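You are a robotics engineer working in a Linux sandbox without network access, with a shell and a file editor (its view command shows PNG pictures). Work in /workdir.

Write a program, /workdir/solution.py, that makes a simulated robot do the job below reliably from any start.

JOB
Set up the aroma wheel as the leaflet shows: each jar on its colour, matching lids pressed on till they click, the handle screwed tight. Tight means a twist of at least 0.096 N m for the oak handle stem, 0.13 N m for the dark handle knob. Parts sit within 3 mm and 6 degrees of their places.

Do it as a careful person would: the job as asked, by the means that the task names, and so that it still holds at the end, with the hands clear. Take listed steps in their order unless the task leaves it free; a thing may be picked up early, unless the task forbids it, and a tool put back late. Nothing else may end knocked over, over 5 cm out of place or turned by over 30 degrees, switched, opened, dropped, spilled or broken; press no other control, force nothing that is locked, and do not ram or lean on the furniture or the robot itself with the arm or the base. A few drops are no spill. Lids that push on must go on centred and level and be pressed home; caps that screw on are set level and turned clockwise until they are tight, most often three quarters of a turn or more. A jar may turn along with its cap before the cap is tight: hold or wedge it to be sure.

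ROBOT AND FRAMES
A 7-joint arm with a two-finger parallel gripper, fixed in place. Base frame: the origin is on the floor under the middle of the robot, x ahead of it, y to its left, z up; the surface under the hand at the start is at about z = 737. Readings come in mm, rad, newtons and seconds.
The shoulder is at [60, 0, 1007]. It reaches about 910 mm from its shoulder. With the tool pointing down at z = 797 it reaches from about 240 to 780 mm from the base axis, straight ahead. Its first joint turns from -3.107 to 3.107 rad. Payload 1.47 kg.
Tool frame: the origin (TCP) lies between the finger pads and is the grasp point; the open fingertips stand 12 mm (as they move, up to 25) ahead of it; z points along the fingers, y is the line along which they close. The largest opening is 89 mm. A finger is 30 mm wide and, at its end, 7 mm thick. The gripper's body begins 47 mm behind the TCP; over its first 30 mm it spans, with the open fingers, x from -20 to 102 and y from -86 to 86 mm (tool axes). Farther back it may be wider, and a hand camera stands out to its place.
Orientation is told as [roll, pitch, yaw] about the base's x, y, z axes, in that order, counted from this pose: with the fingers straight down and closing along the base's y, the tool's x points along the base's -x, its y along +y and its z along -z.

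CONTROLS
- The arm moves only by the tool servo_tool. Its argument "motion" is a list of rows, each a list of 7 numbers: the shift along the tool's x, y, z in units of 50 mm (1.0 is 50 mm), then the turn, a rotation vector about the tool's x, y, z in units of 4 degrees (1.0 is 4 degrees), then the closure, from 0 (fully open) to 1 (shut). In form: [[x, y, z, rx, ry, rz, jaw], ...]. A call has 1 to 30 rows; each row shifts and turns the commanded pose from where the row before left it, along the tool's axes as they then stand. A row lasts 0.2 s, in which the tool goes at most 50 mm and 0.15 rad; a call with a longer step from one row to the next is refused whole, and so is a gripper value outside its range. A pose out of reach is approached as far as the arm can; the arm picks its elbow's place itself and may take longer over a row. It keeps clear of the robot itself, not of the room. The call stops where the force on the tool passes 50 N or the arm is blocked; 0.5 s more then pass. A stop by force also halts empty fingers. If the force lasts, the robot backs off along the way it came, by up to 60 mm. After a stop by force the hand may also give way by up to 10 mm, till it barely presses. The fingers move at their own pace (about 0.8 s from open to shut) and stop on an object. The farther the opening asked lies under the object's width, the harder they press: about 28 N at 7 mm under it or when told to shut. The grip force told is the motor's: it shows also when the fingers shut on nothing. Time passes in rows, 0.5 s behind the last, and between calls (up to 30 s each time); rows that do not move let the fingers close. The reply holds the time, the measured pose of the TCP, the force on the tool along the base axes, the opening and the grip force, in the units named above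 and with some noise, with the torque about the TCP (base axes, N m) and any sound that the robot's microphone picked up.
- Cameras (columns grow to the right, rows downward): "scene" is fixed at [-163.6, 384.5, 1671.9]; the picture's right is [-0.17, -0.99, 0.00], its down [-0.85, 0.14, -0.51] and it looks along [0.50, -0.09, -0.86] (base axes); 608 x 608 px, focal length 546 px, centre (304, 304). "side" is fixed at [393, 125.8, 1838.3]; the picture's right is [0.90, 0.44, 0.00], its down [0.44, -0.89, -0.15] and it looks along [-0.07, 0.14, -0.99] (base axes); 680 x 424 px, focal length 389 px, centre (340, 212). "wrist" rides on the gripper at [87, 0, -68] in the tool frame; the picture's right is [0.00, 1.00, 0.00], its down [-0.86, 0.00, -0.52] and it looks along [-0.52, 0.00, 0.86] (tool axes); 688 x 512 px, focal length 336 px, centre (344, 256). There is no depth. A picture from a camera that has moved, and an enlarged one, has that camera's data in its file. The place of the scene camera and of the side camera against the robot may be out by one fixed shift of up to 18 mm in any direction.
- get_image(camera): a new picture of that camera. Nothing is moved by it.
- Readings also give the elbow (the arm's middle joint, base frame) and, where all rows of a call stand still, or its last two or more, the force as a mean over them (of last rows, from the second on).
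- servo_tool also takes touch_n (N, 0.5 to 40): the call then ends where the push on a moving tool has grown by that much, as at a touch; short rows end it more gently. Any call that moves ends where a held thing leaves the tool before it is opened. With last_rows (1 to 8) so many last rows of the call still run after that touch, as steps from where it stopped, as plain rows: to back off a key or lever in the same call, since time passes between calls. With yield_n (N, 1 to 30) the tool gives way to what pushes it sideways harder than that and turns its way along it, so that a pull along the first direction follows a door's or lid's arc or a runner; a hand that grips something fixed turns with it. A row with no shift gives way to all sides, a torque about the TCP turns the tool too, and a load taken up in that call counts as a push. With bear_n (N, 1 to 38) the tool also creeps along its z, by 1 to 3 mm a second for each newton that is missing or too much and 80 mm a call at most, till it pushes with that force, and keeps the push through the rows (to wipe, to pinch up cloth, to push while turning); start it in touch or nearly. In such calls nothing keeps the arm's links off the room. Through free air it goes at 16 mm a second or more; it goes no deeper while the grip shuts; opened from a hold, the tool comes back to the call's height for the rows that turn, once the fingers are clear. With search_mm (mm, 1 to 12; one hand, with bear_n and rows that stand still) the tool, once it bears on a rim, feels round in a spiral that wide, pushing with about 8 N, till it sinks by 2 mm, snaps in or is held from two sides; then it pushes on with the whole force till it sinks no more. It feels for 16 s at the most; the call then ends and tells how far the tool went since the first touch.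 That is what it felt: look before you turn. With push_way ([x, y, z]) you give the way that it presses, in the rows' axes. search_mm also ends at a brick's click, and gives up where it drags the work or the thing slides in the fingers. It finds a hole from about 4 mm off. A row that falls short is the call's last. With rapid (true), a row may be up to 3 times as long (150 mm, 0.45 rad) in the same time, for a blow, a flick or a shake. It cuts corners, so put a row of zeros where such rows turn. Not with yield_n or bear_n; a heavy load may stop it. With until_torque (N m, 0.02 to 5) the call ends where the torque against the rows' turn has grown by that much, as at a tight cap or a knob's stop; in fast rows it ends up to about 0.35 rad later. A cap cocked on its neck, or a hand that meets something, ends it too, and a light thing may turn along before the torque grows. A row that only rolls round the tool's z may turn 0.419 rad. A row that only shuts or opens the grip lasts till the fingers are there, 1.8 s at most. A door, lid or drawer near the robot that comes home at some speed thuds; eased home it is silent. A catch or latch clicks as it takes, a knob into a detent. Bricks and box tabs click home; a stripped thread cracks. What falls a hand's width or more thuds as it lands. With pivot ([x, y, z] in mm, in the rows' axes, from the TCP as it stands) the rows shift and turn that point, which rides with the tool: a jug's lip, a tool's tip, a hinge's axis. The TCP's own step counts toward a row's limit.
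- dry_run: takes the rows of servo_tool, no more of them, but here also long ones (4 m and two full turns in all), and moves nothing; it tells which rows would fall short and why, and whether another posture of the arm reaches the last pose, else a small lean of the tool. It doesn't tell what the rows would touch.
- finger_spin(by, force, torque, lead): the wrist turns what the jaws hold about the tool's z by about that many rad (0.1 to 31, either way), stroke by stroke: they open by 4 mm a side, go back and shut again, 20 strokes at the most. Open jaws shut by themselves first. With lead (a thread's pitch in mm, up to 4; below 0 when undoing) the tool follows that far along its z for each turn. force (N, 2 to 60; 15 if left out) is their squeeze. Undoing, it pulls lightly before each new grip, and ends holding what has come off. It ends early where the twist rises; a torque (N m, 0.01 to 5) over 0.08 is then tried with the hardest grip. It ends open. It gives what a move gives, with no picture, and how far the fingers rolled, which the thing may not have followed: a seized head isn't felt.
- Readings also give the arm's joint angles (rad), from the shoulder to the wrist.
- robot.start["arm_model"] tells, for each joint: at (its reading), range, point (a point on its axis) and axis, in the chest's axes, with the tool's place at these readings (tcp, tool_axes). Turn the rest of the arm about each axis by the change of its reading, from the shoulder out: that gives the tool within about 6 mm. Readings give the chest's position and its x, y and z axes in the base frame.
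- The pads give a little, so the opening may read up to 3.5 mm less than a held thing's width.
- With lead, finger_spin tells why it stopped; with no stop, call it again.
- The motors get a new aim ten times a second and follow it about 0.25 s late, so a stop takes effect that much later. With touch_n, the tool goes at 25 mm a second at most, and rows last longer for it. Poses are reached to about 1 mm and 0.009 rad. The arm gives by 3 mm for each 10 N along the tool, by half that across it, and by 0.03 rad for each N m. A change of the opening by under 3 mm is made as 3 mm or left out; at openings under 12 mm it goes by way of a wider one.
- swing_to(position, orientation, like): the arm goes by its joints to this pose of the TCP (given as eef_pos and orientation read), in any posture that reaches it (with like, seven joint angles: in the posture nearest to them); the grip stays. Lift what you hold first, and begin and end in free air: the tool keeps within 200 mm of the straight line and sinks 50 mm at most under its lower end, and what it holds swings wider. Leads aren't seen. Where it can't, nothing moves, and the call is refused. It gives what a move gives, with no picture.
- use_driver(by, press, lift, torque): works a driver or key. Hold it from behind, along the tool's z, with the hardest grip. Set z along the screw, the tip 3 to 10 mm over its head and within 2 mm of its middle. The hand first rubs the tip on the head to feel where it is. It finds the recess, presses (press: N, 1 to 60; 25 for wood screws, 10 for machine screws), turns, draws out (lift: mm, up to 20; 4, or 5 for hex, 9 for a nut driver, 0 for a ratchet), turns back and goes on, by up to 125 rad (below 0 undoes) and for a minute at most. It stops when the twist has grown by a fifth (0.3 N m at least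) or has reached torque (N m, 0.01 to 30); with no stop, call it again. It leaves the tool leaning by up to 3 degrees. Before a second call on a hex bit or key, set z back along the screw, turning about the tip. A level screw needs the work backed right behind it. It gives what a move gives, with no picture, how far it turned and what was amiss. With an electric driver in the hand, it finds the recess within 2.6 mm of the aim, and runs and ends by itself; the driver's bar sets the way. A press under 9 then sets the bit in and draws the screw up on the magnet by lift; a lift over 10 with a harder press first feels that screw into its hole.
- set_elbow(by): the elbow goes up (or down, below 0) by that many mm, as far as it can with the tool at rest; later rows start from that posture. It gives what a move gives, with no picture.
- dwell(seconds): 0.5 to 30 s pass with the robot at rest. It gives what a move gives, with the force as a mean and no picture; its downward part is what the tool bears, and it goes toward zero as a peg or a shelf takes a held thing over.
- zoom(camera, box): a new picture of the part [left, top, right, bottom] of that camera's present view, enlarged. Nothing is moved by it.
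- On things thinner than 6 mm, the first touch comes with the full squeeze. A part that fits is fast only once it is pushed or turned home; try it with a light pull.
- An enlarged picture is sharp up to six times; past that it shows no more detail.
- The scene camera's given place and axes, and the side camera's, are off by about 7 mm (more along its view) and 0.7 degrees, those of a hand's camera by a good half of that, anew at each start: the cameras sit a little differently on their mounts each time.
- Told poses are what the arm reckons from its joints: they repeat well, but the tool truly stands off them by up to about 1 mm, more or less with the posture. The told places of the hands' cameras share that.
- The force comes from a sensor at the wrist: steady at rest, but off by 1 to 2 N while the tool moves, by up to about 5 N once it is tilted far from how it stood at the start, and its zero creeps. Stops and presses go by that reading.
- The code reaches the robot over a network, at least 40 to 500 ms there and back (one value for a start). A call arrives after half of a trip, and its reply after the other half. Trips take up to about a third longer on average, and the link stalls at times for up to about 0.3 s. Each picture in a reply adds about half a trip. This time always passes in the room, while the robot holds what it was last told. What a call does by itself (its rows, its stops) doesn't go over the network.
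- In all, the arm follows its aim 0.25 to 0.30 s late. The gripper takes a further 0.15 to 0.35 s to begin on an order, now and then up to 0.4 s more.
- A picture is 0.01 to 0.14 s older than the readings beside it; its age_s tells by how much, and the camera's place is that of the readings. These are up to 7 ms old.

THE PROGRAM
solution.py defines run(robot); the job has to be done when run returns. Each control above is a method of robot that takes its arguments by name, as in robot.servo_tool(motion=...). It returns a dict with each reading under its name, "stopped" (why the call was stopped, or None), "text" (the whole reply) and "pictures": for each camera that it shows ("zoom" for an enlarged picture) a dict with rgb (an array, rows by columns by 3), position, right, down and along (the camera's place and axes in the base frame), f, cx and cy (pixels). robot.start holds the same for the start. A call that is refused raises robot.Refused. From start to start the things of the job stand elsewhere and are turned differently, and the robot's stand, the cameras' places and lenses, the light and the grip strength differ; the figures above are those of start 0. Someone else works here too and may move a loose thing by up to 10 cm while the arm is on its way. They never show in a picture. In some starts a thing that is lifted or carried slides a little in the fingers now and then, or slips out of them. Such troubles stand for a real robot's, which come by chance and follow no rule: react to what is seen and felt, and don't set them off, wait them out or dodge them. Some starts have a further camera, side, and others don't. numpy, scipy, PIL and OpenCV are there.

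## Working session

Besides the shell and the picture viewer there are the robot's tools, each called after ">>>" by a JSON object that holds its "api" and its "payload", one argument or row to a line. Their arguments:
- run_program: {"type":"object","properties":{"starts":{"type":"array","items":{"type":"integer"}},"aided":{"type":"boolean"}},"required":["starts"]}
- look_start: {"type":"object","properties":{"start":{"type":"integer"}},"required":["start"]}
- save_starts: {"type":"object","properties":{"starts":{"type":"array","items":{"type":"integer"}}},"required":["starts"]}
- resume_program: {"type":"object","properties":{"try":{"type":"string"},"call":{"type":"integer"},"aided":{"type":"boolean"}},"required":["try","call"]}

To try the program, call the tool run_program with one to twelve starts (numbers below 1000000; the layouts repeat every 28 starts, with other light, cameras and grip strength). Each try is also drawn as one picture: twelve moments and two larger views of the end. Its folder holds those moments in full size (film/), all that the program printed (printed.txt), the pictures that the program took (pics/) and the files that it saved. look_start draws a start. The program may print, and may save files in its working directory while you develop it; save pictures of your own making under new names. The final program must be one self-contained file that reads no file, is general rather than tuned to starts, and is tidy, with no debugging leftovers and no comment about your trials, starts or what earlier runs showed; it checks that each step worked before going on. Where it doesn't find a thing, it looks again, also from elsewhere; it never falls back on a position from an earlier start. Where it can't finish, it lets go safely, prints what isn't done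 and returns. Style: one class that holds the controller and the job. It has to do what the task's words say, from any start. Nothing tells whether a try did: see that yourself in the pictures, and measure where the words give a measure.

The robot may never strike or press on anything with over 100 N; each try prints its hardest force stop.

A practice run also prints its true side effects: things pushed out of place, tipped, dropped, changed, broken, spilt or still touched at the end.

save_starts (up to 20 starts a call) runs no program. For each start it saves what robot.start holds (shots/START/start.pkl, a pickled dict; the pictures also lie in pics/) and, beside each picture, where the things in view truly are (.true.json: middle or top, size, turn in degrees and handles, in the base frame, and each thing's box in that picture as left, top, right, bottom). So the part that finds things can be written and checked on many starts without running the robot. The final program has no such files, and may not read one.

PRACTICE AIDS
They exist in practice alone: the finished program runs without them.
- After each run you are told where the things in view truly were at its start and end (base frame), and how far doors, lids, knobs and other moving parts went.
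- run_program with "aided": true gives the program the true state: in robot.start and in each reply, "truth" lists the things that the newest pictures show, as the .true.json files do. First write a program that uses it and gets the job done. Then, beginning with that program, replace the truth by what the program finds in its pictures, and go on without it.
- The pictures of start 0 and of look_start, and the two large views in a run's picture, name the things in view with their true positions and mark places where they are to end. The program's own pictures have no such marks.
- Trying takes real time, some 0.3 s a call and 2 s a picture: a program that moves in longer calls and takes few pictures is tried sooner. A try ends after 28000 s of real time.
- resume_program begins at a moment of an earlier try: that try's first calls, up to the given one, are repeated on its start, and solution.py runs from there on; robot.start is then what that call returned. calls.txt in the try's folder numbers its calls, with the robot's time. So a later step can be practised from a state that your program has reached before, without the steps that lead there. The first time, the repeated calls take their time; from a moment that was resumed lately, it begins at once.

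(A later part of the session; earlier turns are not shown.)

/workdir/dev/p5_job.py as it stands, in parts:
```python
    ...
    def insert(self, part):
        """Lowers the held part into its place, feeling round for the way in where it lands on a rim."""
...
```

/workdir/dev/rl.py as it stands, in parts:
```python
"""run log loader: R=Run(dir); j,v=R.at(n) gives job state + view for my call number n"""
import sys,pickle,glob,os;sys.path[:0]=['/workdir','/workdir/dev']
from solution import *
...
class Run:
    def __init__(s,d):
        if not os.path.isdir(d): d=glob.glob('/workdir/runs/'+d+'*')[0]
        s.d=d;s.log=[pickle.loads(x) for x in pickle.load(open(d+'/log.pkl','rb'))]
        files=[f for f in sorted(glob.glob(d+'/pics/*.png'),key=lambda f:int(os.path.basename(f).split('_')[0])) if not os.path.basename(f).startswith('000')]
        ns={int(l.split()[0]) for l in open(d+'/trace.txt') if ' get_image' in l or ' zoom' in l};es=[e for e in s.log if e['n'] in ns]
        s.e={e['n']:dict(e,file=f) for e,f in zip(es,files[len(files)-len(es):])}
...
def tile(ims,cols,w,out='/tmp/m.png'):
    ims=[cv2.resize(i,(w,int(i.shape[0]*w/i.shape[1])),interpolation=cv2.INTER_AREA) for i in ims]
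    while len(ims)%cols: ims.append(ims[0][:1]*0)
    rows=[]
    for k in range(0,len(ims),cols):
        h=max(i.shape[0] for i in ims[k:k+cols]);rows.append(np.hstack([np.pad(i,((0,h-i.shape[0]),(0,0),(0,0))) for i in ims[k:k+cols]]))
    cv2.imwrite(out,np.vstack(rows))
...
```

>>> {"api": "run_program", "payload": {
  "starts": [11,13,15,16,18,20,21,23,24,25],
  "aided": true
}}

```text
start 11: the program ran to its end; ended at 6005 s after 3202 calls; force stops 0; side effects: none; picture: runs/015_start11/film.png
truly, at the start (base frame, mm): aroma wheel middle [476.0, 359.0, 768.0], turned -47.0 degrees; lemon aroma jar middle [151.0, 477.0, 774.0], turned -18.0 degrees; apple aroma jar middle [481.0, 645.0, 774.0], turned -163.0 degrees; peach aroma jar middle [425.0, 598.0, 774.0], turned 136.0 degrees; rose aroma jar middle [232.0, 440.0, 774.0], turned -23.0 degrees; cherry aroma jar middle [632.0, 210.0, 774.0], turned -150.0 degrees; plum aroma jar middle [338.0, 588.0, 774.0], turned 161.0 degrees; violet aroma jar middle [328.0, 259.0, 774.0], turned -180.0 degrees; vanilla aroma jar middle [71.0, 591.0, 774.0], turned 132.0 degrees; brass collar middle [759.0, -10.0, 754.0], turned -69.0 degrees; yellow jar lid middle [869.0, 189.0, 757.0], turned 88.0 degrees; green jar lid middle [611.0, 454.0, 757.0], turned -105.0 degrees; orange jar lid middle [659.0, 306.0, 757.0], turned -40.0 degrees; pink jar lid middle [686.0, 387.0, 757.0], turned -113.0 degrees; red jar lid middle [725.0, 116.0, 757.0], turned -12.0 degrees; purple jar lid middle [437.0, 177.0, 757.0], turned -54.0 degrees
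truly, at the end (base frame, mm): aroma wheel middle [476.0, 359.0, 768.0], turned -47.0 degrees; lemon aroma jar middle [446.0, 293.0, 793.0], turned 150.0 degrees; apple aroma jar middle [502.0, 292.0, 793.0], turned 72.0 degrees; peach aroma jar middle [542.0, 330.0, 793.0], turned 50.0 degrees; rose aroma jar middle [238.0, 477.0, 765.0], turned 49.0 degrees; cherry aroma jar middle [506.0, 425.0, 793.0], turned -105.0 degrees; plum aroma jar middle [451.0, 427.0, 793.0], turned 69.0 degrees; violet aroma jar middle [411.0, 390.0, 793.0], turned 169.0 degrees; vanilla aroma jar middle [409.0, 335.0, 793.0], turned -112.0 degrees; brass collar middle [690.0, 21.0, 772.0], turned -2.0 degrees; yellow jar lid middle [446.0, 293.0, 819.0], turned -5.0 degrees; green jar lid middle [502.0, 292.0, 819.0], turned 154.0 degrees; orange jar lid middle [542.0, 330.0, 819.0], turned -82.0 degrees; pink jar lid middle [686.0, 387.0, 757.0], turned -113.0 degrees; red jar lid middle [506.0, 425.0, 819.0], turned 48.0 degrees; purple jar lid middle [455.0, 251.0, 776.0], turned -22.0 degrees
363  the brass collar would not stand
543  the brass collar would not stand
725  the brass collar would not stand
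904  the brass collar would not stand
1086  the brass collar would not stand
1264  the brass collar would not stand
1447  the brass collar would not stand
1557  the fingers did not get round the pink jar
1648  the fingers did not get round the pink jar
1739  the fingers did not get round the pink jar
1830  the fingers did not get round the pink jar
1922  the fingers did not get round the pink jar
2013  the fingers did not get round the pink jar
2104  the fingers did not get round the pink jar
2503  the fingers did not get round the purple jar
2594  the fingers did not get round the purple jar
3139  there is no room to take the purple lid
3140  there is no room to take the purple lid
3141  there is no room to take the purple lid
3142  there is no room to take the purple lid
3143  there is no room to take the purple lid
3144  there is no room to take the purple lid
3145  there is no room to take the purple lid
3202  missing ['brass collar', 'dark knob', 'pink jar', 'pink lid', 'purple lid']
3202  real s 7347

start 13: the program ran to its end; ended at 232 s after 203 calls; force stops 0; side effects: none; picture: runs/015_start13/film.png
truly, at the start (base frame, mm): aroma wheel middle [419.0, 391.0, 766.0], turned -42.0 degrees; lemon aroma jar middle [338.0, 544.0, 772.0], turned -157.0 degrees; apple aroma jar middle [237.0, 684.0, 772.0], turned -157.0 degrees; peach aroma jar middle [145.0, 502.0, 772.0], turned -77.0 degrees; rose aroma jar middle [316.0, 699.0, 772.0], turned -145.0 degrees; cherry aroma jar middle [253.0, 311.0, 772.0], turned -27.0 degrees; plum aroma jar middle [227.0, 457.0, 772.0], turned 173.0 degrees; violet aroma jar middle [111.0, 559.0, 772.0], turned 73.0 degrees; vanilla aroma jar middle [198.0, 635.0, 772.0], turned -102.0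 degrees; brass collar middle [656.0, 248.0, 752.0], turned 91.0 degrees; yellow jar lid middle [626.0, -13.0, 755.0], turned 82.0 degrees; green jar lid middle [786.0, 253.0, 755.0], turned 46.0 degrees; orange jar lid middle [649.0, 133.0, 755.0], turned 110.0 degrees; pink jar lid middle [709.0, 298.0, 755.0], turned -72.0 degrees; red jar lid middle [516.0, 227.0, 755.0], turned 110.0 degrees; purple jar lid middle [455.0, 178.0, 755.0], turned -95.0 degrees
truly, at the end (base frame, mm): aroma wheel middle [419.0, 391.0, 766.0], turned -42.0 degrees; lemon aroma jar middle [338.0, 544.0, 772.0], turned -157.0 degrees; apple aroma jar middle [237.0, 684.0, 772.0], turned -157.0 degrees; peach aroma jar middle [145.0, 502.0, 772.0], turned -77.0 degrees; rose aroma jar middle [316.0, 699.0, 772.0], turned -145.0 degrees; cherry aroma jar middle [253.0, 311.0, 772.0], turned -27.0 degrees; plum aroma jar middle [227.0, 457.0, 772.0], turned 173.0 degrees; violet aroma jar middle [111.0, 559.0, 772.0], turned 73.0 degrees; vanilla aroma jar middle [198.0, 635.0, 772.0], turned -102.0 degrees; brass collar middle [656.0, 248.0, 752.0], turned 91.0 degrees; yellow jar lid middle [626.0, -13.0, 755.0], turned 82.0 degrees; green jar lid middle [786.0, 253.0, 755.0], turned 46.0 degrees; orange jar lid middle [649.0, 133.0, 755.0], turned 110.0 degrees; pink jar lid middle [709.0, 298.0, 755.0], turned -72.0 degrees; red jar lid middle [516.0, 227.0, 755.0], turned 110.0 degrees; purple jar lid middle [455.0, 178.0, 755.0], turned -95.0 degrees
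ere; nothing moved
83  it found no way there; nothing moved
84  it found no way there; nothing moved
85  it found no way there; nothing moved
86  it found no way there; nothing moved
87  it found no way there; nothing moved
88  it found no way there; nothing moved
89  it found no way there; nothing moved
89  it found no way there; nothing moved
90  it found no way there; nothing moved
91  it found no way there; nothing moved
92  it found no way there; nothing moved
93  it found no way there; nothing moved
94  it found no way there; nothing moved
95  it found no way there; nothing moved
96  it found no way there; nothing moved
96  it found no way there; nothing moved
97  it found no way there; nothing moved
98  it found no way there; nothing moved
99  it found no way there; nothing moved
100  it found no way there; nothing moved
101  it found no way there; nothing moved
102  it found no way there; nothing moved
103  it found no way there; nothing moved
103  it found no way there; nothing moved
104  it found no way there; nothing moved
105  it found no way there; nothing moved
106  it found no way there; nothing moved
107  it found no way there; nothing moved
108  it found no way there; nothing moved
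109  it found no way there; nothing moved
110  it found no way there; nothing moved
110  it found no way there; nothing moved
111  it found no way there; nothing moved
112  it found no way there; nothing moved
113  it found no way there; nothing moved
114  it found no way there; nothing moved
115  it found no way there; nothing moved
116  it found no way there; nothing moved
117  it found no way there; nothing moved
117  it found no way there; nothing moved
118  it found no way there; nothing moved
119  it found no way there; nothing moved
120  it found no way there; nothing moved
121  it found no way there; nothing moved
122  it found no way there; nothing moved
123  it found no way there; nothing moved
124  it found no way there; nothing moved
124  it found no way there; nothing moved
125  it found no way there; nothing moved
126  it found no way there; nothing moved
127  it found no way there; nothing moved
128  it found no way there; nothing moved
129  it found no way there; nothing moved
130  it found no way there; nothing moved
131  it found no way there; nothing moved
134  missing ['oak stem', 'brass collar', 'dark knob', 'pink jar', 'orange jar', 'green jar', 'yellow jar', 'white jar', 'blue jar', 'purple jar', 'red jar', 'pink lid', 'or
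134  real s 415

start 15: the program ran to its end; ended at 6875 s after 3012 calls; force stops 0; side effects: none; picture: runs/015_start15/film.png
truly, at the start (base frame, mm): aroma wheel middle [486.0, 265.0, 767.0], turned -47.0 degrees; lemon aroma jar middle [296.0, 401.0, 773.0], turned -103.0 degrees; apple aroma jar middle [290.0, 236.0, 773.0], turned 164.0 degrees; peach aroma jar middle [161.0, 407.0, 773.0], turned 17.0 degrees; rose aroma jar middle [459.0, 447.0, 773.0], turned 39.0 degrees; cherry aroma jar middle [265.0, 302.0, 773.0], turned 138.0 degrees; plum aroma jar middle [392.0, 645.0, 773.0], turned -124.0 degrees; violet aroma jar middle [191.0, 344.0, 773.0], turned 52.0 degrees; vanilla aroma jar middle [286.0, 476.0, 773.0], turned -104.0 degrees; brass collar middle [681.0, 212.0, 753.0], turned -74.0 degrees; yellow jar lid middle [632.0, 16.0, 756.0], turned 50.0 degrees; green jar lid middle [674.0, 83.0, 756.0], turned -163.0 degrees; orange jar lid middle [855.0, 229.0, 756.0], turned -39.0 degrees; pink jar lid middle [511.0, 74.0, 756.0], turned 93.0 degrees; red jar lid middle [796.0, 181.0, 756.0], turned -105.0 degrees; purple jar lid middle [575.0, -24.0, 756.0], turned -16.0 degrees
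truly, at the end (base frame, mm): aroma wheel middle [486.0, 265.0, 767.0], turned -48.0 degrees; lemon aroma jar middle [455.0, 200.0, 792.0], turned 82.0 degrees; apple aroma jar middle [511.0, 198.0, 792.0], turned 105.0 degrees; peach aroma jar middle [551.0, 235.0, 792.0], turned -84.0 degrees; rose aroma jar middle [638.0, 393.0, 764.0], turned 61.0 degrees; cherry aroma jar middle [517.0, 331.0, 792.0], turned 147.0 degrees; plum aroma jar middle [436.0, 410.0, 764.0], turned -171.0 degrees; violet aroma jar middle [421.0, 296.0, 792.0], turned 138.0 degrees; vanilla aroma jar middle [417.0, 241.0, 792.0], turned 20.0 degrees; brass collar middle [711.0, 225.0, 753.0], turned -76.0 degrees; yellow jar lid middle [455.0, 200.0, 817.0], turned -67.0 degrees; green jar lid middle [511.0, 198.0, 817.0], turned 0.0 degrees; orange jar lid middle [551.0, 235.0, 817.0], turned -65.0 degrees; pink jar lid middle [511.0, 74.0, 756.0], turned 93.0 degrees; red jar lid middle [517.0, 331.0, 817.0], turned -61.0 degrees; purple jar lid middle [575.0, -24.0, 756.0], turned -16.0 degrees
311  the brass collar would not stand
379  the fingers missed the brass collar
530  the fingers missed the brass collar
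600  the fingers missed the brass collar
623 brass collar stopped in row 12: the held thing left the tool
806  the brass collar would not stand
925  the fingers missed the brass collar
1036  the fingers did not get round the pink jar
1127  the fingers did not get round the pink jar
1218  the fingers did not get round the pink jar
1309  the fingers did not get round the pink jar
1400  the fingers did not get round the pink jar
1492  the fingers did not get round the pink jar
1583  the fingers did not get round the pink jar
1743  the fingers missed the yellow jar
1968  the fingers did not get round the purple jar
2060  the fingers did not get round the purple jar
2151  the fingers did not get round the purple jar
2243  the fingers did not get round the purple jar
2335  the fingers did not get round the purple jar
2426  the fingers did not get round the purple jar
2518  the fingers did not get round the purple jar
3012  missing ['brass collar', 'dark knob', 'pink jar', 'purple jar', 'pink lid', 'purple lid']
3012  real s 7617

start 16: the program did not end by itself; ended at 5365 s after 2653 calls; force stops 0; side effects: none; picture: runs/015_start16/film.png
truly, at the start (base frame, mm): aroma wheel middle [623.0, -47.0, 752.0], turned 87.0 degrees; lemon aroma jar middle [500.0, 139.0, 759.0], turned 84.0 degrees; apple aroma jar middle [666.0, 151.0, 759.0], turned 0.0 degrees; peach aroma jar middle [473.0, 228.0, 759.0], turned 176.0 degrees; rose aroma jar middle [625.0, 345.0, 759.0], turned 84.0 degrees; cherry aroma jar middle [604.0, 145.0, 759.0], turned -44.0 degrees; plum aroma jar middle [598.0, 256.0, 759.0], turned -116.0 degrees; violet aroma jar middle [444.0, 40.0, 759.0], turned 10.0 degrees; vanilla aroma jar middle [708.0, 248.0,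 759.0], turned 130.0 degrees; brass collar middle [534.0, -281.0, 738.0], turned -14.0 degrees; yellow jar lid middle [724.0, -339.0, 742.0], turned 44.0 degrees; green jar lid middle [454.0, -425.0, 742.0], turned -18.0 degrees; orange jar lid middle [625.0, -357.0, 742.0], turned -33.0 degrees; pink jar lid middle [563.0, -452.0, 742.0], turned -20.0 degrees; red jar lid middle [420.0, -248.0, 742.0], turned -6.0 degrees; purple jar lid middle [427.0, -362.0, 742.0], turned 160.0 degrees
truly, at the end (base frame, mm): aroma wheel middle [623.0, -47.0, 752.0], turned 87.0 degrees; lemon aroma jar middle [691.0, -23.0, 778.0], turned 86.0 degrees; apple aroma jar middle [654.0, 18.0, 778.0], turned 51.0 degrees; peach aroma jar middle [459.0, 233.0, 749.0], turned -143.0 degrees; rose aroma jar middle [559.0, -16.0, 778.0], turned 180.0 degrees; cherry aroma jar middle [556.0, -71.0, 778.0], turned 140.0 degrees; plum aroma jar middle [593.0, -112.0, 778.0], turned 108.0 degrees; violet aroma jar middle [648.0, -114.0, 778.0], turned -66.0 degrees; vanilla aroma jar middle [689.0, -78.0, 778.0], turned 41.0 degrees; brass collar middle [544.0, -269.0, 756.0], turned 146.0 degrees; yellow jar lid middle [724.0, -339.0, 742.0], turned 44.0 degrees; green jar lid middle [454.0, -425.0, 742.0], turned -18.0 degrees; orange jar lid middle [632.0, -358.0, 742.0], turned -34.0 degrees; pink jar lid middle [605.0, -353.0, 750.0], turned 31.0 degrees; red jar lid middle [420.0, -248.0, 742.0], turned -6.0 degrees; purple jar lid middle [427.0, -362.0, 742.0], turned 160.0 degrees
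201 brass collar stopped in row 16: the held thing left the tool
299  the fingers missed the brass collar
320  the fingers missed the brass collar
447 brass collar stopped in row 25: the held thing left the tool
576 brass collar stopped in row 4: the held thing left the tool
762  the brass collar would not stand
945  the brass collar would not stand
1093  the fingers missed the brass collar
1265  the fingers did not get round the orange jar
1364  the fingers did not get round the orange jar
1465  the fingers did not get round the orange jar
1564  the fingers did not get round the orange jar
1665  the fingers did not get round the orange jar
1764  the fingers did not get round the orange jar
1865  the fingers did not get round the orange jar
2253  the fingers did not get round the pink lid
2344  the fingers did not get round the pink lid
2435  the fingers did not get round the pink lid
2526  the fingers did not get round the pink lid
2618  the fingers did not get round the pink lid

start 18: the program ran to its end; ended at 3248 s after 1612 calls; force stops 0; side effects: none; picture: runs/015_start18/film.png
truly, at the start (base frame, mm): aroma wheel middle [333.0, 377.0, 757.0], turned -49.0 degrees; lemon aroma jar middle [60.0, 469.0, 764.0], turned -116.0 degrees; apple aroma jar middle [86.0, 401.0, 764.0], turned -39.0 degrees; peach aroma jar middle [-36.0, 657.0, 764.0], turned -86.0 degrees; rose aroma jar middle [151.0, 437.0, 764.0], turned -153.0 degrees; cherry aroma jar middle [182.0, 704.0, 764.0], turned -29.0 degrees; plum aroma jar middle [156.0, 549.0, 764.0], turned -50.0 degrees; violet aroma jar middle [139.0, 809.0, 764.0], turned 37.0 degrees; vanilla aroma jar middle [280.0, 566.0, 764.0], turned -42.0 degrees; brass collar middle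 [560.0, 300.0, 743.0], turned -95.0 degrees; yellow jar lid middle [498.0, -12.0, 747.0], turned -150.0 degrees; green jar lid middle [485.0, 492.0, 747.0], turned 96.0 degrees; orange jar lid middle [501.0, 87.0, 747.0], turned -179.0 degrees; pink jar lid middle [641.0, 346.0, 747.0], turned 87.0 degrees; red jar lid middle [387.0, 187.0, 747.0], turned 84.0 degrees; purple jar lid middle [566.0, 401.0, 747.0], turned 155.0 degrees
truly, at the end (base frame, mm): aroma wheel middle [333.0, 376.0, 757.0], turned -49.0 degrees; lemon aroma jar middle [301.0, 312.0, 783.0], turned 74.0 degrees; apple aroma jar middle [356.0, 309.0, 783.0], turned 136.0 degrees; peach aroma jar middle [398.0, 345.0, 783.0], turned 149.0 degrees; rose aroma jar middle [401.0, 399.0, 783.0], turned 146.0 degrees; cherry aroma jar middle [365.0, 440.0, 783.0], turned -46.0 degrees; plum aroma jar middle [311.0, 445.0, 783.0], turned -21.0 degrees; violet aroma jar middle [269.0, 409.0, 783.0], turned 89.0 degrees; vanilla aroma jar middle [265.0, 354.0, 783.0], turned -34.0 degrees; brass collar middle [542.0, 242.0, 743.0], turned -29.0 degrees; yellow jar lid middle [301.0, 312.0, 808.0], turned 122.0 degrees; green jar lid middle [356.0, 309.0, 808.0], turned -43.0 degrees; orange jar lid middle [398.0, 345.0, 808.0], turned 143.0 degrees; pink jar lid middle [401.0, 399.0, 808.0], turned 91.0 degrees; red jar lid middle [365.0, 440.0, 808.0], turned 163.0 degrees; purple jar lid middle [311.0, 445.0, 808.0], turned -117.0 degrees
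124 brass collar stopped in row 4: the held thing left the tool
270 brass collar stopped in row 2: the held thing left the tool
319 brass collar stopped in row 5: the held thing left the tool
500  the brass collar would not stand
679  the brass collar would not stand
776 brass collar stopped in row 19: the held thing left the tool
851 brass collar stopped in row 12: the held thing left the tool
1086 white jar stopped in row 4: the held thing left the tool
1612  missing ['brass collar', 'dark knob']
1612  real s 4320

start 20: the program did not end by itself; ended at 2921 s after 1489 calls; force stops 0; side effects: none; picture: runs/015_start20/film.png
truly, at the start (base frame, mm): aroma wheel middle [418.0, 242.0, 759.0], turned 27.0 degrees; lemon aroma jar middle [465.0, 510.0, 766.0], turned 20.0 degrees; apple aroma jar middle [171.0, 417.0, 766.0], turned -45.0 degrees; peach aroma jar middle [253.0, 615.0, 766.0], turned 16.0 degrees; rose aroma jar middle [262.0, 393.0, 766.0], turned -128.0 degrees; cherry aroma jar middle [497.0, 619.0, 766.0], turned 91.0 degrees; plum aroma jar middle [372.0, 531.0, 766.0], turned -52.0 degrees; violet aroma jar middle [179.0, 351.0, 766.0], turned -122.0 degrees; vanilla aroma jar middle [305.0, 460.0, 766.0], turned -28.0 degrees; brass collar middle [868.0, 166.0, 745.0], turned 116.0 degrees; yellow jar lid middle [640.0, -75.0, 749.0], turned -135.0 degrees; green jar lid middle [485.0, 37.0, 749.0], turned 157.0 degrees; orange jar lid middle [655.0, 109.0, 749.0], turned 42.0 degrees; pink jar lid middle [711.0, 82.0, 749.0], turned 93.0 degrees; red jar lid middle [639.0, 321.0, 749.0], turned -113.0 degrees; purple jar lid middle [545.0, 65.0, 749.0], turned -51.0 degrees
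truly, at the end (base frame, mm): aroma wheel middle [418.0, 242.0, 759.0], turned 27.0 degrees; lemon aroma jar middle [465.0, 510.0, 766.0], turned 20.0 degrees; apple aroma jar middle [320.0, 410.0, 757.0], turned -154.0 degrees; peach aroma jar middle [466.0, 297.0, 785.0], turned -8.0 degrees; rose aroma jar middle [414.0, 314.0, 785.0], turned -96.0 degrees; cherry aroma jar middle [497.0, 619.0, 766.0], turned 91.0 degrees; plum aroma jar middle [372.0, 531.0, 766.0], turned -52.0 degrees; violet aroma jar middle [179.0, 351.0, 766.0], turned -122.0 degrees; vanilla aroma jar middle [304.0, 464.0, 766.0], turned -27.0 degrees; brass collar middle [517.0, 422.0, 745.0], turned -9.0 degrees; yellow jar lid middle [640.0, -75.0, 749.0], turned -135.0 degrees; green jar lid middle [485.0, 37.0, 749.0], turned 157.0 degrees; orange jar lid middle [655.0, 109.0, 749.0], turned 42.0 degrees; pink jar lid middle [711.0, 82.0, 749.0], turned 93.0 degrees; red jar lid middle [639.0, 321.0, 749.0], turned -113.0 degrees; purple jar lid middle [545.0, 65.0, 749.0], turned -51.0 degrees
94 oak stem stopped in row 11: the held thing left the tool
162 oak stem stopped in row 4: the held thing left the tool
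184 oak stem stopped in row 5: the held thing left the tool
495  the brass collar would not stand
592  the fingers missed the brass collar
742 brass collar stopped in row 4: the held thing left the tool
765 brass collar stopped in row 4: the held thing left the tool
888  the fingers missed the brass collar
911 brass collar stopped in row 4: the held thing left the tool
959 brass collar stopped in row 4: the held thing left the tool
1128  the fingers did not get round the green jar
1219  the fingers did not get round the green jar
1310  the fingers did not get round the green jar
1401  the fingers did not get round the green jar

start 21: the simulator could not run this start; take another

start 23: the program ran to its end; ended at 577 s after 276 calls; force stops 0; side effects: none; picture: runs/015_start23/film.png
truly, at the start (base frame, mm): aroma wheel middle [497.0, 340.0, 766.0], turned -42.0 degrees; lemon aroma jar middle [353.0, 547.0, 773.0], turned 85.0 degrees; apple aroma jar middle [381.0, 463.0, 773.0], turned 168.0 degrees; peach aroma jar middle [420.0, 519.0, 773.0], turned 124.0 degrees; rose aroma jar middle [429.0, 151.0, 773.0], turned 167.0 degrees; cherry aroma jar middle [275.0, 517.0, 773.0], turned 30.0 degrees; plum aroma jar middle [208.0, 479.0, 773.0], turned 42.0 degrees; violet aroma jar middle [378.0, 223.0, 773.0], turned 21.0 degrees; vanilla aroma jar middle [228.0, 396.0, 773.0], turned -35.0 degrees; brass collar middle [676.0, 134.0, 752.0], turned 42.0 degrees; yellow jar lid middle [617.0, 186.0, 756.0], turned 142.0 degrees; green jar lid middle [694.0, 262.0, 756.0], turned -125.0 degrees; orange jar lid middle [767.0, 272.0, 756.0], turned 141.0 degrees; pink jar lid middle [643.0, 15.0, 756.0], turned -7.0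 degrees; red jar lid middle [566.0, 148.0, 756.0], turned 38.0 degrees; purple jar lid middle [847.0, 236.0, 756.0], turned 10.0 degrees
truly, at the end (base frame, mm): aroma wheel middle [497.0, 340.0, 766.0], turned -42.0 degrees; lemon aroma jar middle [353.0, 547.0, 773.0], turned 85.0 degrees; apple aroma jar middle [381.0, 463.0, 773.0], turned 168.0 degrees; peach aroma jar middle [420.0, 519.0, 773.0], turned 124.0 degrees; rose aroma jar middle [429.0, 151.0, 773.0], turned 167.0 degrees; cherry aroma jar middle [275.0, 517.0, 773.0], turned 30.0 degrees; plum aroma jar middle [208.0, 479.0, 773.0], turned 42.0 degrees; violet aroma jar middle [378.0, 223.0, 773.0], turned 21.0 degrees; vanilla aroma jar middle [228.0, 396.0, 773.0], turned -35.0 degrees; brass collar middle [676.0, 134.0, 752.0], turned 42.0 degrees; yellow jar lid middle [617.0, 186.0, 756.0], turned 142.0 degrees; green jar lid middle [694.0, 262.0, 756.0], turned -125.0 degrees; orange jar lid middle [767.0, 272.0, 756.0], turned 141.0 degrees; pink jar lid middle [643.0, 15.0, 756.0], turned -7.0 degrees; red jar lid middle [566.0, 148.0, 756.0], turned 38.0 degrees; purple jar lid middle [847.0, 236.0, 756.0], turned 10.0 degrees
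34  the pictures of the wheel do not agree
68  the pictures of the wheel do not agree
102  the pictures of the wheel do not agree
136  the pictures of the wheel do not agree
170  the pictures of the wheel do not agree
204  the pictures of the wheel do not agree
238  the pictures of the wheel do not agree
272  the pictures of the wheel do not agree
276  TypeError: cannot unpack non-iterable NoneType object
276  real s 531

start 24: the program ran to its end; ended at 7357 s after 3487 calls; force stops 0; side effects: none; picture: runs/015_start24/film.png
truly, at the start (base frame, mm): aroma wheel middle [419.0, 224.0, 764.0], turned -45.0 degrees; lemon aroma jar middle [491.0, 391.0, 771.0], turned -79.0 degrees; apple aroma jar middle [368.0, 494.0, 771.0], turned -78.0 degrees; peach aroma jar middle [218.0, 634.0, 771.0], turned -95.0 degrees; rose aroma jar middle [238.0, 396.0, 771.0], turned 123.0 degrees; cherry aroma jar middle [449.0, 448.0, 771.0], turned -169.0 degrees; plum aroma jar middle [585.0, 335.0, 771.0], turned -25.0 degrees; violet aroma jar middle [238.0, 311.0, 771.0], turned 80.0 degrees; vanilla aroma jar middle [153.0, 402.0, 771.0], turned -66.0 degrees; brass collar middle [811.0, 212.0, 750.0], turned 0.0 degrees; yellow jar lid middle [701.0, -160.0, 754.0], turned 119.0 degrees; green jar lid middle [459.0, 13.0, 754.0], turned -65.0 degrees; orange jar lid middle [613.0, 189.0, 754.0], turned 147.0 degrees; pink jar lid middle [634.0, 65.0, 754.0], turned 48.0 degrees; red jar lid middle [707.0, 36.0, 754.0], turned 98.0 degrees; purple jar lid middle [657.0, 134.0, 754.0], turned 134.0 degrees
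truly, at the end (base frame, mm): aroma wheel middle [419.0, 224.0, 764.0], turned -45.0 degrees; lemon aroma jar middle [392.0, 158.0, 790.0], turned 111.0 degrees; apple aroma jar middle [447.0, 157.0, 790.0], turned 135.0 degrees; peach aroma jar middle [486.0, 196.0, 790.0], turned 166.0 degrees; rose aroma jar middle [486.0, 251.0, 790.0], turned 163.0 degrees; cherry aroma jar middle [447.0, 289.0, 790.0], turned -147.0 degrees; plum aroma jar middle [506.0, 368.0, 761.0], turned -9.0 degrees; violet aroma jar middle [353.0, 252.0, 790.0], turned 178.0 degrees; vanilla aroma jar middle [352.0, 196.0, 790.0], turned 51.0 degrees; brass collar middle [280.0, 483.0, 750.0], turned -172.0 degrees; yellow jar lid middle [392.0, 158.0, 815.0], turned -155.0 degrees; green jar lid middle [447.0, 157.0, 815.0], turned -135.0 degrees; orange jar lid middle [486.0, 196.0, 815.0], turned 100.0 degrees; pink jar lid middle [486.0, 251.0, 815.0], turned 63.0 degrees; red jar lid middle [447.0, 289.0, 815.0], turned -159.0 degrees; purple jar lid middle [657.0, 134.0, 754.0], turned 134.0 degrees
286  the brass collar would not stand
466  the brass collar would not stand
646  the brass collar would not stand
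830  the brass collar would not stand
905 brass collar stopped in row 3: the arm was blocked (arm near the robot's body)
1097  the brass collar would not stand
1279  the brass collar would not stand
1433 brass collar stopped in row 2: the arm was blocked (arm near the robot's body)
1852  the fingers did not get round the purple jar
1944  the fingers did not get round the purple jar
2036  the fingers did not get round the purple jar
2127  the fingers did not get round the purple jar
2219  the fingers did not get round the purple jar
2311  the fingers did not get round the purple jar
2403  the fingers did not get round the purple jar
2818  the fingers did not get round the white lid
2913  the fingers did not get round the white lid
3008  the fingers did not get round the white lid
3103  the fingers did not get round the white lid
3200  the fingers did not get round the white lid
3297  the fingers did not get round the white lid
3394  the fingers did not get round the white lid
3487  missing ['brass collar', 'dark knob', 'purple jar', 'white lid', 'purple lid']
3487  real s 8224

start 25: the program did not end by itself; ended at 2611 s after 1374 calls; force stops 0; side effects: none; picture: runs/015_start25/film.png
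truly, at the start (base frame, mm): aroma wheel middle [464.0, 92.0, 755.0], turned -91.0 degrees; lemon aroma jar middle [555.0, 308.0, 762.0], turned -178.0 degrees; apple aroma jar middle [545.0, 409.0, 762.0], turned -127.0 degrees; peach aroma jar middle [716.0, 335.0, 762.0], turned 87.0 degrees; rose aroma jar middle [350.0, 300.0, 762.0], turned 166.0 degrees; cherry aroma jar middle [671.0, 278.0, 762.0], turned 139.0 degrees; plum aroma jar middle [355.0, 417.0, 762.0], turned 31.0 degrees; violet aroma jar middle [431.0, 410.0, 762.0], turned 39.0 degrees; vanilla aroma jar middle [638.0, 173.0, 762.0], turned 163.0 degrees; brass collar middle [468.0, -334.0, 741.0], turned -84.0 degrees; yellow jar lid middle [366.0, -239.0, 745.0], turned -150.0 degrees; green jar lid middle [608.0, -147.0, 745.0], turned 107.0 degrees; orange jar lid middle [565.0, -298.0, 745.0], turned 39.0 degrees; pink jar lid middle [502.0, -69.0, 745.0], turned 71.0 degrees; red jar lid middle [392.0, -309.0, 745.0], turned -176.0 degrees; purple jar lid middle [304.0, 9.0, 745.0], turned -19.0 degrees
truly, at the end (base frame, mm): aroma wheel middle [464.0, 92.0, 755.0], turned -91.0 degrees; lemon aroma jar middle [555.0, 308.0, 762.0], turned -178.0 degrees; apple aroma jar middle [545.0, 409.0, 762.0], turned -127.0 degrees; peach aroma jar middle [716.0, 335.0, 762.0], turned 87.0 degrees; rose aroma jar middle [350.0, 300.0, 762.0], turned 166.0 degrees; cherry aroma jar middle [671.0, 278.0, 762.0], turned 139.0 degrees; plum aroma jar middle [355.0, 417.0, 762.0], turned 31.0 degrees; violet aroma jar middle [431.0, 410.0, 762.0], turned 39.0 degrees; vanilla aroma jar middle [638.0, 173.0, 762.0], turned 163.0 degrees; brass collar middle [444.0, -208.0, 741.0], turned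 -85.0 degrees; yellow jar lid middle [366.0, -239.0, 745.0], turned -150.0 degrees; green jar lid middle [608.0, -147.0, 745.0], turned 107.0 degrees; orange jar lid middle [565.0, -298.0, 745.0], turned 39.0 degrees; pink jar lid middle [502.0, -69.0, 745.0], turned 71.0 degrees; red jar lid middle [392.0, -309.0, 745.0], turned -176.0 degrees; purple jar lid middle [304.0, 9.0, 745.0], turned -19.0 degrees
263  the brass collar would not stand
440  the brass collar would not stand
621  the brass collar would not stand
800  the brass collar would not stand
975  the brass collar would not stand
1153  the brass collar would not stand
1336  the brass collar would not stand
```

```bash
cd /workdir; f() { awk -v a=$2 -v b=$3 '$1+0>=a && $1!="#" {p=1} $1+0>b && $1!="#" {p=0} p' runs/015_start$1/trace.txt | grep "#\|feel\|grip" | cut -c1-${4:-210}; echo; }; f 11 1450 1510; f 15 1870 1915; f 24 2720 2770; f 16 2155 2195
```

```text
  # settle pink jar [232.13 441.3  749.7 ] [0. 0. 1.] | 2.65/1.00[0. 0. 1.] 2.04/1.00[ 0.  0. -1.] 0.99/0.57[-0.66  0.76  0.  ] 
  # find pink jar True 1.00 0.71 [232.01 441.05 749.7 ]  
1461 pick>reach_for>feel  motio=8 touch=6 2675.1 [231.3,440.3,793.6] [0.3,-0.4,-0.3] [0.09,0.03,0.01] 50.4 0.1 [1.2,-0.0,0.0,0.6,-0.0] 
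1462 take_upright>pick>grip  motio=1 2676.4 [231.3,440.2,793.4] [0.3,-0.8,-0.1] [0.12,0.02,0.01] 31.9 21.9 [1.2,-0.0,0.0,0.6,-0.0] 
  # gripped pink jar [-0.02 -0.39  0.  ] 0.70
  # DROP pink jar [320.9 445.3 872.7] 177
  # PRINT Trying again: dropped
  # stock pink jar 0.98 0.88 None [257.68 461.24 765.7 ] [-0.77  0.64  0.  ]
  # settle pink jar [257.43 461.26 765.7 ] [-0.76  0.65  0.  ] | 2.30/0.85[-0.76  0.65  0.  ] 1.91/0.86[ 0.76 -0.65  0.  ] 1.35/0.68[-0.99  0.14  0.  ] 
  # find pink jar False 0.00 0.00 None [-0.76  0.65  0.  ] 
  # stock pink jar 0.99 0.85 None [257.29 461.1  765.7 ] [-0.76  0.65  0.  ]
  # settle pink jar [257.11 461.23 765.7 ] [-0.76  0.66  0.  ] | 2.30/0.84[-0.76  0.66  0.  ] 1.89/0.85[ 0.76 -0.65  0.  ] 1.36/0.67[ 0.  0. -1.] 
  # find pink jar False 0.00 0.00 None [-0.76  0.66  0.  ] 
  # stock pink jar 1.00 0.86 None [257.1  461.34 765.7 ] [-0.76  0.65  0.  ]
  # settle pink jar [256.86 460.85 765.7 ] [-0.76  0.66  0.  ] | 2.29/0.85[-0.76  0.66  0.  ] 1.92/0.86[ 0.75 -0.66  0.  ] 1.38/0.73[-0.98  0.22  0.  ] 

  # find purple jar True 0.64 0.60 [366.09 585.68 748.85]  
1872 pick>reach_for>feel  motio=8 touch=6 4208.9 [366.4,586.1,793.0] [-0.2,-1.8,0.5] [0.26,-0.02,0.01] 49.7 0.1 [1.1,0.0,-0.0,1.0,0.0] 
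1873 take_upright>pick>grip  motio=1 4211.6 [366.5,586.2,793.4] [-0.7,-2.2,2.3] [0.22,0.0,0.02] 31.7 23.2 [1.1,0.0,-0.0,1.0,0.0] 
  # gripped purple jar [-0.84  0.02 -0.  ] 0.70
  # DROP purple jar [459.7 333.8 872.2] 74
  # PRINT Trying again: dropped
  # stock purple jar 1.00 0.83 None [439.23 385.04 764.85] [-0.15  0.99  0.  ]
  # settle purple jar [437.98 384.83 764.85] [-0.13  0.99  0.  ] | 2.33/0.98[-0.13  0.99  0.  ] 1.86/0.74[ 0.14 -0.99  0.  ] 1.36/0.59[-0.56  0.83  0.  ] 
  # find purple jar False 0.00 0.00 None [-0.13  0.99  0.  ] 
  # stock purple jar 0.99 0.85 None [440.07 383.46 764.85] [-0.19  0.98  0.  ]
  # settle purple jar [438.92 384.79 764.85] [-0.14  0.99  0.  ] | 2.34/0.98[-0.14  0.99  0.  ] 1.84/0.72[ 0.15 -0.99  0.  ] 1.41/0.59[-0.56  0.83  0.  ] 
  # find purple jar False 0.00 0.00 None [-0.14  0.99  0.  ] 
  # stock purple jar 1.00 0.81 None [440.03 383.9  764.85] [-0.19  0.98  0.  ]

  # held lid [-0.07 -0.05 -0.1 ] 0.0 0.55
2723 take_upright>set_down>feel  motio=28 touch=4 5599.7 [653.0,228.0,776.3] [-0.6,-0.8,-1.1] [0.17,-0.03,-0.11] 34.0 25.6 [0.3,-0.2,0.7,1.6,0.8] stops so far: 2 | stopped in row 13: touch
  # set down -0.0 [-0.69  0.72 -0.  ]
2724 set_down>release>grip  motio=1 5601.2 [653.0,228.1,776.3] [-0.9,-0.5,-1.4] [0.15,-0.08,-0.13] 54.0 0.1 [0.3,-0.2,0.7,1.6,0.8] stops so far: 2
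  # settle white lid [646.56 239.87 762.63] [-0.69  0.72  0.  ] | 2.79/0.94[-0.69  0.72  0.  ] 2.71/0.94[ 0.69 -0.72  0.  ] 1.20/0.66[ 0.97 -0.26  0.  ] [np.float64(0.57), 0.03]
  # find white lid False 0.69 0.21 None [-0.69  0.72  0.  ] 
  # stock white lid 1.00 0.88 None [646.42 239.79 762.63] [-0.67  0.74  0.  ]
  # settle white lid [646.3  240.12 762.63] [-0.69  0.72  0.  ] | 2.78/0.94[-0.69  0.72  0.  ] 2.72/0.94[ 0.69 -0.72  0.  ] 1.20/0.66[ 0.98 -0.21  0.  ] [np.float64(0.57), 0.03]
  # find white lid False 0.68 0.26 None [-0.69  0.72  0.  ] 
  # stock white lid 0.96 0.88 None [646.49 239.86 762.63] [-0.69  0.73  0.  ]
  # settle white lid [646.66 239.65 762.63] [-0.69  0.72  0.  ] | 2.79/0.94[-0.69  0.72  0.  ] 2.70/0.93[ 0.69 -0.72  0.  ] 1.24/0.70[ 0.97 -0.24  0.  ] [np.float64(0.57), 0.02]
  # find white lid False 0.68 0.25 None [-0.69  0.72  0.  ] 

  # find pink lid True 1.00 0.78 [ 562.66 -451.2   733.12]  [np.float64(0.86), 0.01]
2157 pick>reach_for>feel  motio=12 touch=6 4388.9 [562.2,-450.9,760.5] [1.4,-1.9,-1.2] [0.3,0.22,0.0] 51.9 0.0 [-0.8,0.1,-0.1,1.0,0.0] 
2158 take_upright>pick>grip  motio=1 4390.6 [562.2,-450.9,760.6] [1.6,-2.2,-1.0] [0.33,0.25,0.0] 33.6 24.7 [-0.8,0.1,-0.1,1.0,0.0] 
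  # gripped pink lid [0.34 0.2  0.  ] 0.83
  # DROP pink lid [ 596.6 -325.7  833.1] 281
  # PRINT Trying again: dropped
  # stock pink lid 0.80 0.65 None [ 604.05 -355.23  733.12] [0. 0. 1.]
  # settle pink lid [ 606.67 -352.73  733.12] [-0. -0.  1.] | 1.51/0.86[ 0.  0. -1.] 1.42/0.67[ 0.98 -0.21  0.  ] 1.34/0.85[0. 0. 1.] [np.float64(-0.78), 0.0, np.float64(-0.79), 0.01, np.float64(-1.0), 0.01]
  # find pink lid False 0.96 0.35 None  
  # stock pink lid 0.77 0.66 None [ 604.12 -355.    733.12] [0. 0. 1.]
  # settle pink lid [ 604.25 -352.88  733.12] [-0. -0.  1.] | 1.47/0.86[ 0.  0. -1.] 1.42/0.69[ 0.97 -0.23  0.  ] 1.35/0.84[0. 0. 1.] [np.float64(-0.79), 0.01, np.float64(-0.79), 0.01, np.float64(-1.0), 0.01]
  # find pink lid False 0.99 0.34 None  
```

```bash
cd /workdir; grep -m3 -B6 "no way" runs/015_start13/trace.txt | head -12 | cut -c1-220; echo; grep "shares\|calib" runs/015_start23/trace.txt | head -4 | cut -c1-200; grep -A12 Traceback runs/015_start23/trace.txt | tail -3; grep "near the robot" runs/015_start24/trace.txt | grep -v PRINT | cut -c1-260
```

```text
67 pick>inspect>magnify zoom  
68 look_over>look_at>straighten_arm swing_to  158.5 [191.7,409.6,1077.6] [0.4,0.2,0.3] [-0.02,0.07,0.01] 14.9 0.0 [1.3,-0.0,-0.0,1.4,0.0] 
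69 travel>go_through>go_through  motio=17 163.4 [-118.9,326.7,990.2] [0.9,-0.7,-1.0] [0.15,0.15,0.04] 14.9 0.1 [2.7,-0.6,-0.6,0.8,0.5] out of reach, approached as far as the arm can: row 15 (row 15: the arm would meet th
70 move>go_through>go_through  motio=3 164.3 [-118.6,326.9,990.3] [0.8,-0.6,-1.3] [0.15,0.16,0.04] 14.9 0.0 [2.7,-0.6,-0.6,0.8,0.5] out of reach, approached as far as the arm can: row 1 (row 1: the arm would meet the rob
  # PRINT Trying again: the arm did not get to where it was sent
71 move>go_through>go_through  motio=4 165.7 [-118.3,326.3,1029.8] [0.7,-0.6,-0.9] [0.12,0.14,0.03] 14.9 0.0 [2.7,-0.5,-0.6,0.9,0.5] 
  # PRINT Trying again: it found no way there; nothing moved
72 move>go_through>go_through  motio=3 167.1 [-118.8,326.0,1069.7] [1.0,-0.5,-0.8] [0.11,0.17,0.05] 14.9 0.1 [2.8,-0.5,-0.6,1.0,0.5] 
  # PRINT Trying again: it found no way there; nothing moved
73 move>go_through>go_through  motio=3 168.4 [-118.4,325.5,1109.2] [0.6,-0.5,-1.0] [0.12,0.12,0.03] 14.9 0.1 [2.9,-0.5,-0.6,1.2,0.5] 
  # PRINT Trying again: it found no way there; nothing moved

  # shares [0.89 0.67 0.99 0.95 0.88 0.94 0.95 0.94 0.86 0.9  0.94 0.92 0.44 0.32]
  # calib False [496.83 341.06 747.18] 317.7 [ 0.03  3.63 -7.06] [ 2.74  7.06 -0.29]
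  # shares [0.8  0.62 0.95 0.94 0.75 0.94 0.97 0.94 0.91 0.93 0.94 0.92 0.36 0.34]
  # calib False [496.92 340.92 747.27] 317.7 [ 0.07  3.69 -7.09] [ 2.76  7.44 -0.22]
  File "solution.py", line 1465, in fit
    self.take_upright(part)
    ~~~~~~~~~~~~~~~~~^^^^^^
904 travel>go_through>go_through  motio=4 1890.7 [217.9,522.7,850.5] [-0.9,0.2,0.1] [-0.02,-0.01,-0.05] 42.4 27.8 [2.1,-0.8,-0.3,0.7,1.5] stops so far: 1 | stopped in row 3: the arm was blocked (arm near the robot's body); the commanded pose is now the measure
1432 travel>go_through>go_through  motio=2 2934.3 [227.7,506.0,844.1] [-1.4,-0.6,0.4] [0.13,0.05,0.02] 42.8 27.5 [2.0,-0.5,-0.7,1.2,2.2] stops so far: 2 | stopped in row 2: the arm was blocked (arm near the robot's body); the commanded pose is now the measured
```

```bash
cd /workdir; rm -f /tmp/m.png; cat > /tmp/a.py <<'E'
import sys,glob,os;sys.path.insert(0,'/workdir/dev')
from rl import *
ims=[]
for s,a,pat in ((11,1475,'reach_for'),(15,1880,'reach_for'),(15,950,'reach_for'),(24,1770,'reach_for'),(24,2725,'reach_for'),(16,2165,'reach_for'),(16,2165,'inspect>magnify'),(20,1040,'reach_for'),(23,30,'get_image'),(23,33,'get_image'),(23,5,'get_image'),(11,3132,'get_image')):
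    d=f'/workdir/runs/015_start{s}'
    L=[l for l in open(d+'/trace.txt') if ' get_image' in l or ' zoom' in l]
    files=[f for f in sorted(glob.glob(d+'/pics/*.png'),key=lambda f:int(os.path.basename(f).split('_')[0])) if not os.path.basename(f).startswith('000')]
    k=next(i for i,l in enumerate(L) if int(l.split()[0])>=a and pat in l)
    print(s,L[k].split()[0],len(L),len(files))
    if k>=len(files): continue
    im=np.clip(cv2.imread(files[k])*1.2,0,255).astype(np.uint8);cv2.putText(im,f'{s}:{L[k].split()[0]}',(4,28),0,1,(0,0,255),2);ims.append(im)
tile(ims,4,460)
E
python3 /tmp/a.py
```

```text
11 1482 1505 1505
15 1893 1494 1494
15 961 1494 1494
24 1777 1669 1669
24 2737 1669 1669
16 2178 1299 1299
16 2170 1299 1299
20 1053 723 723
23 31 122 122
23 34 122 122
23 5 122 122
11 3137 1505 1505
```

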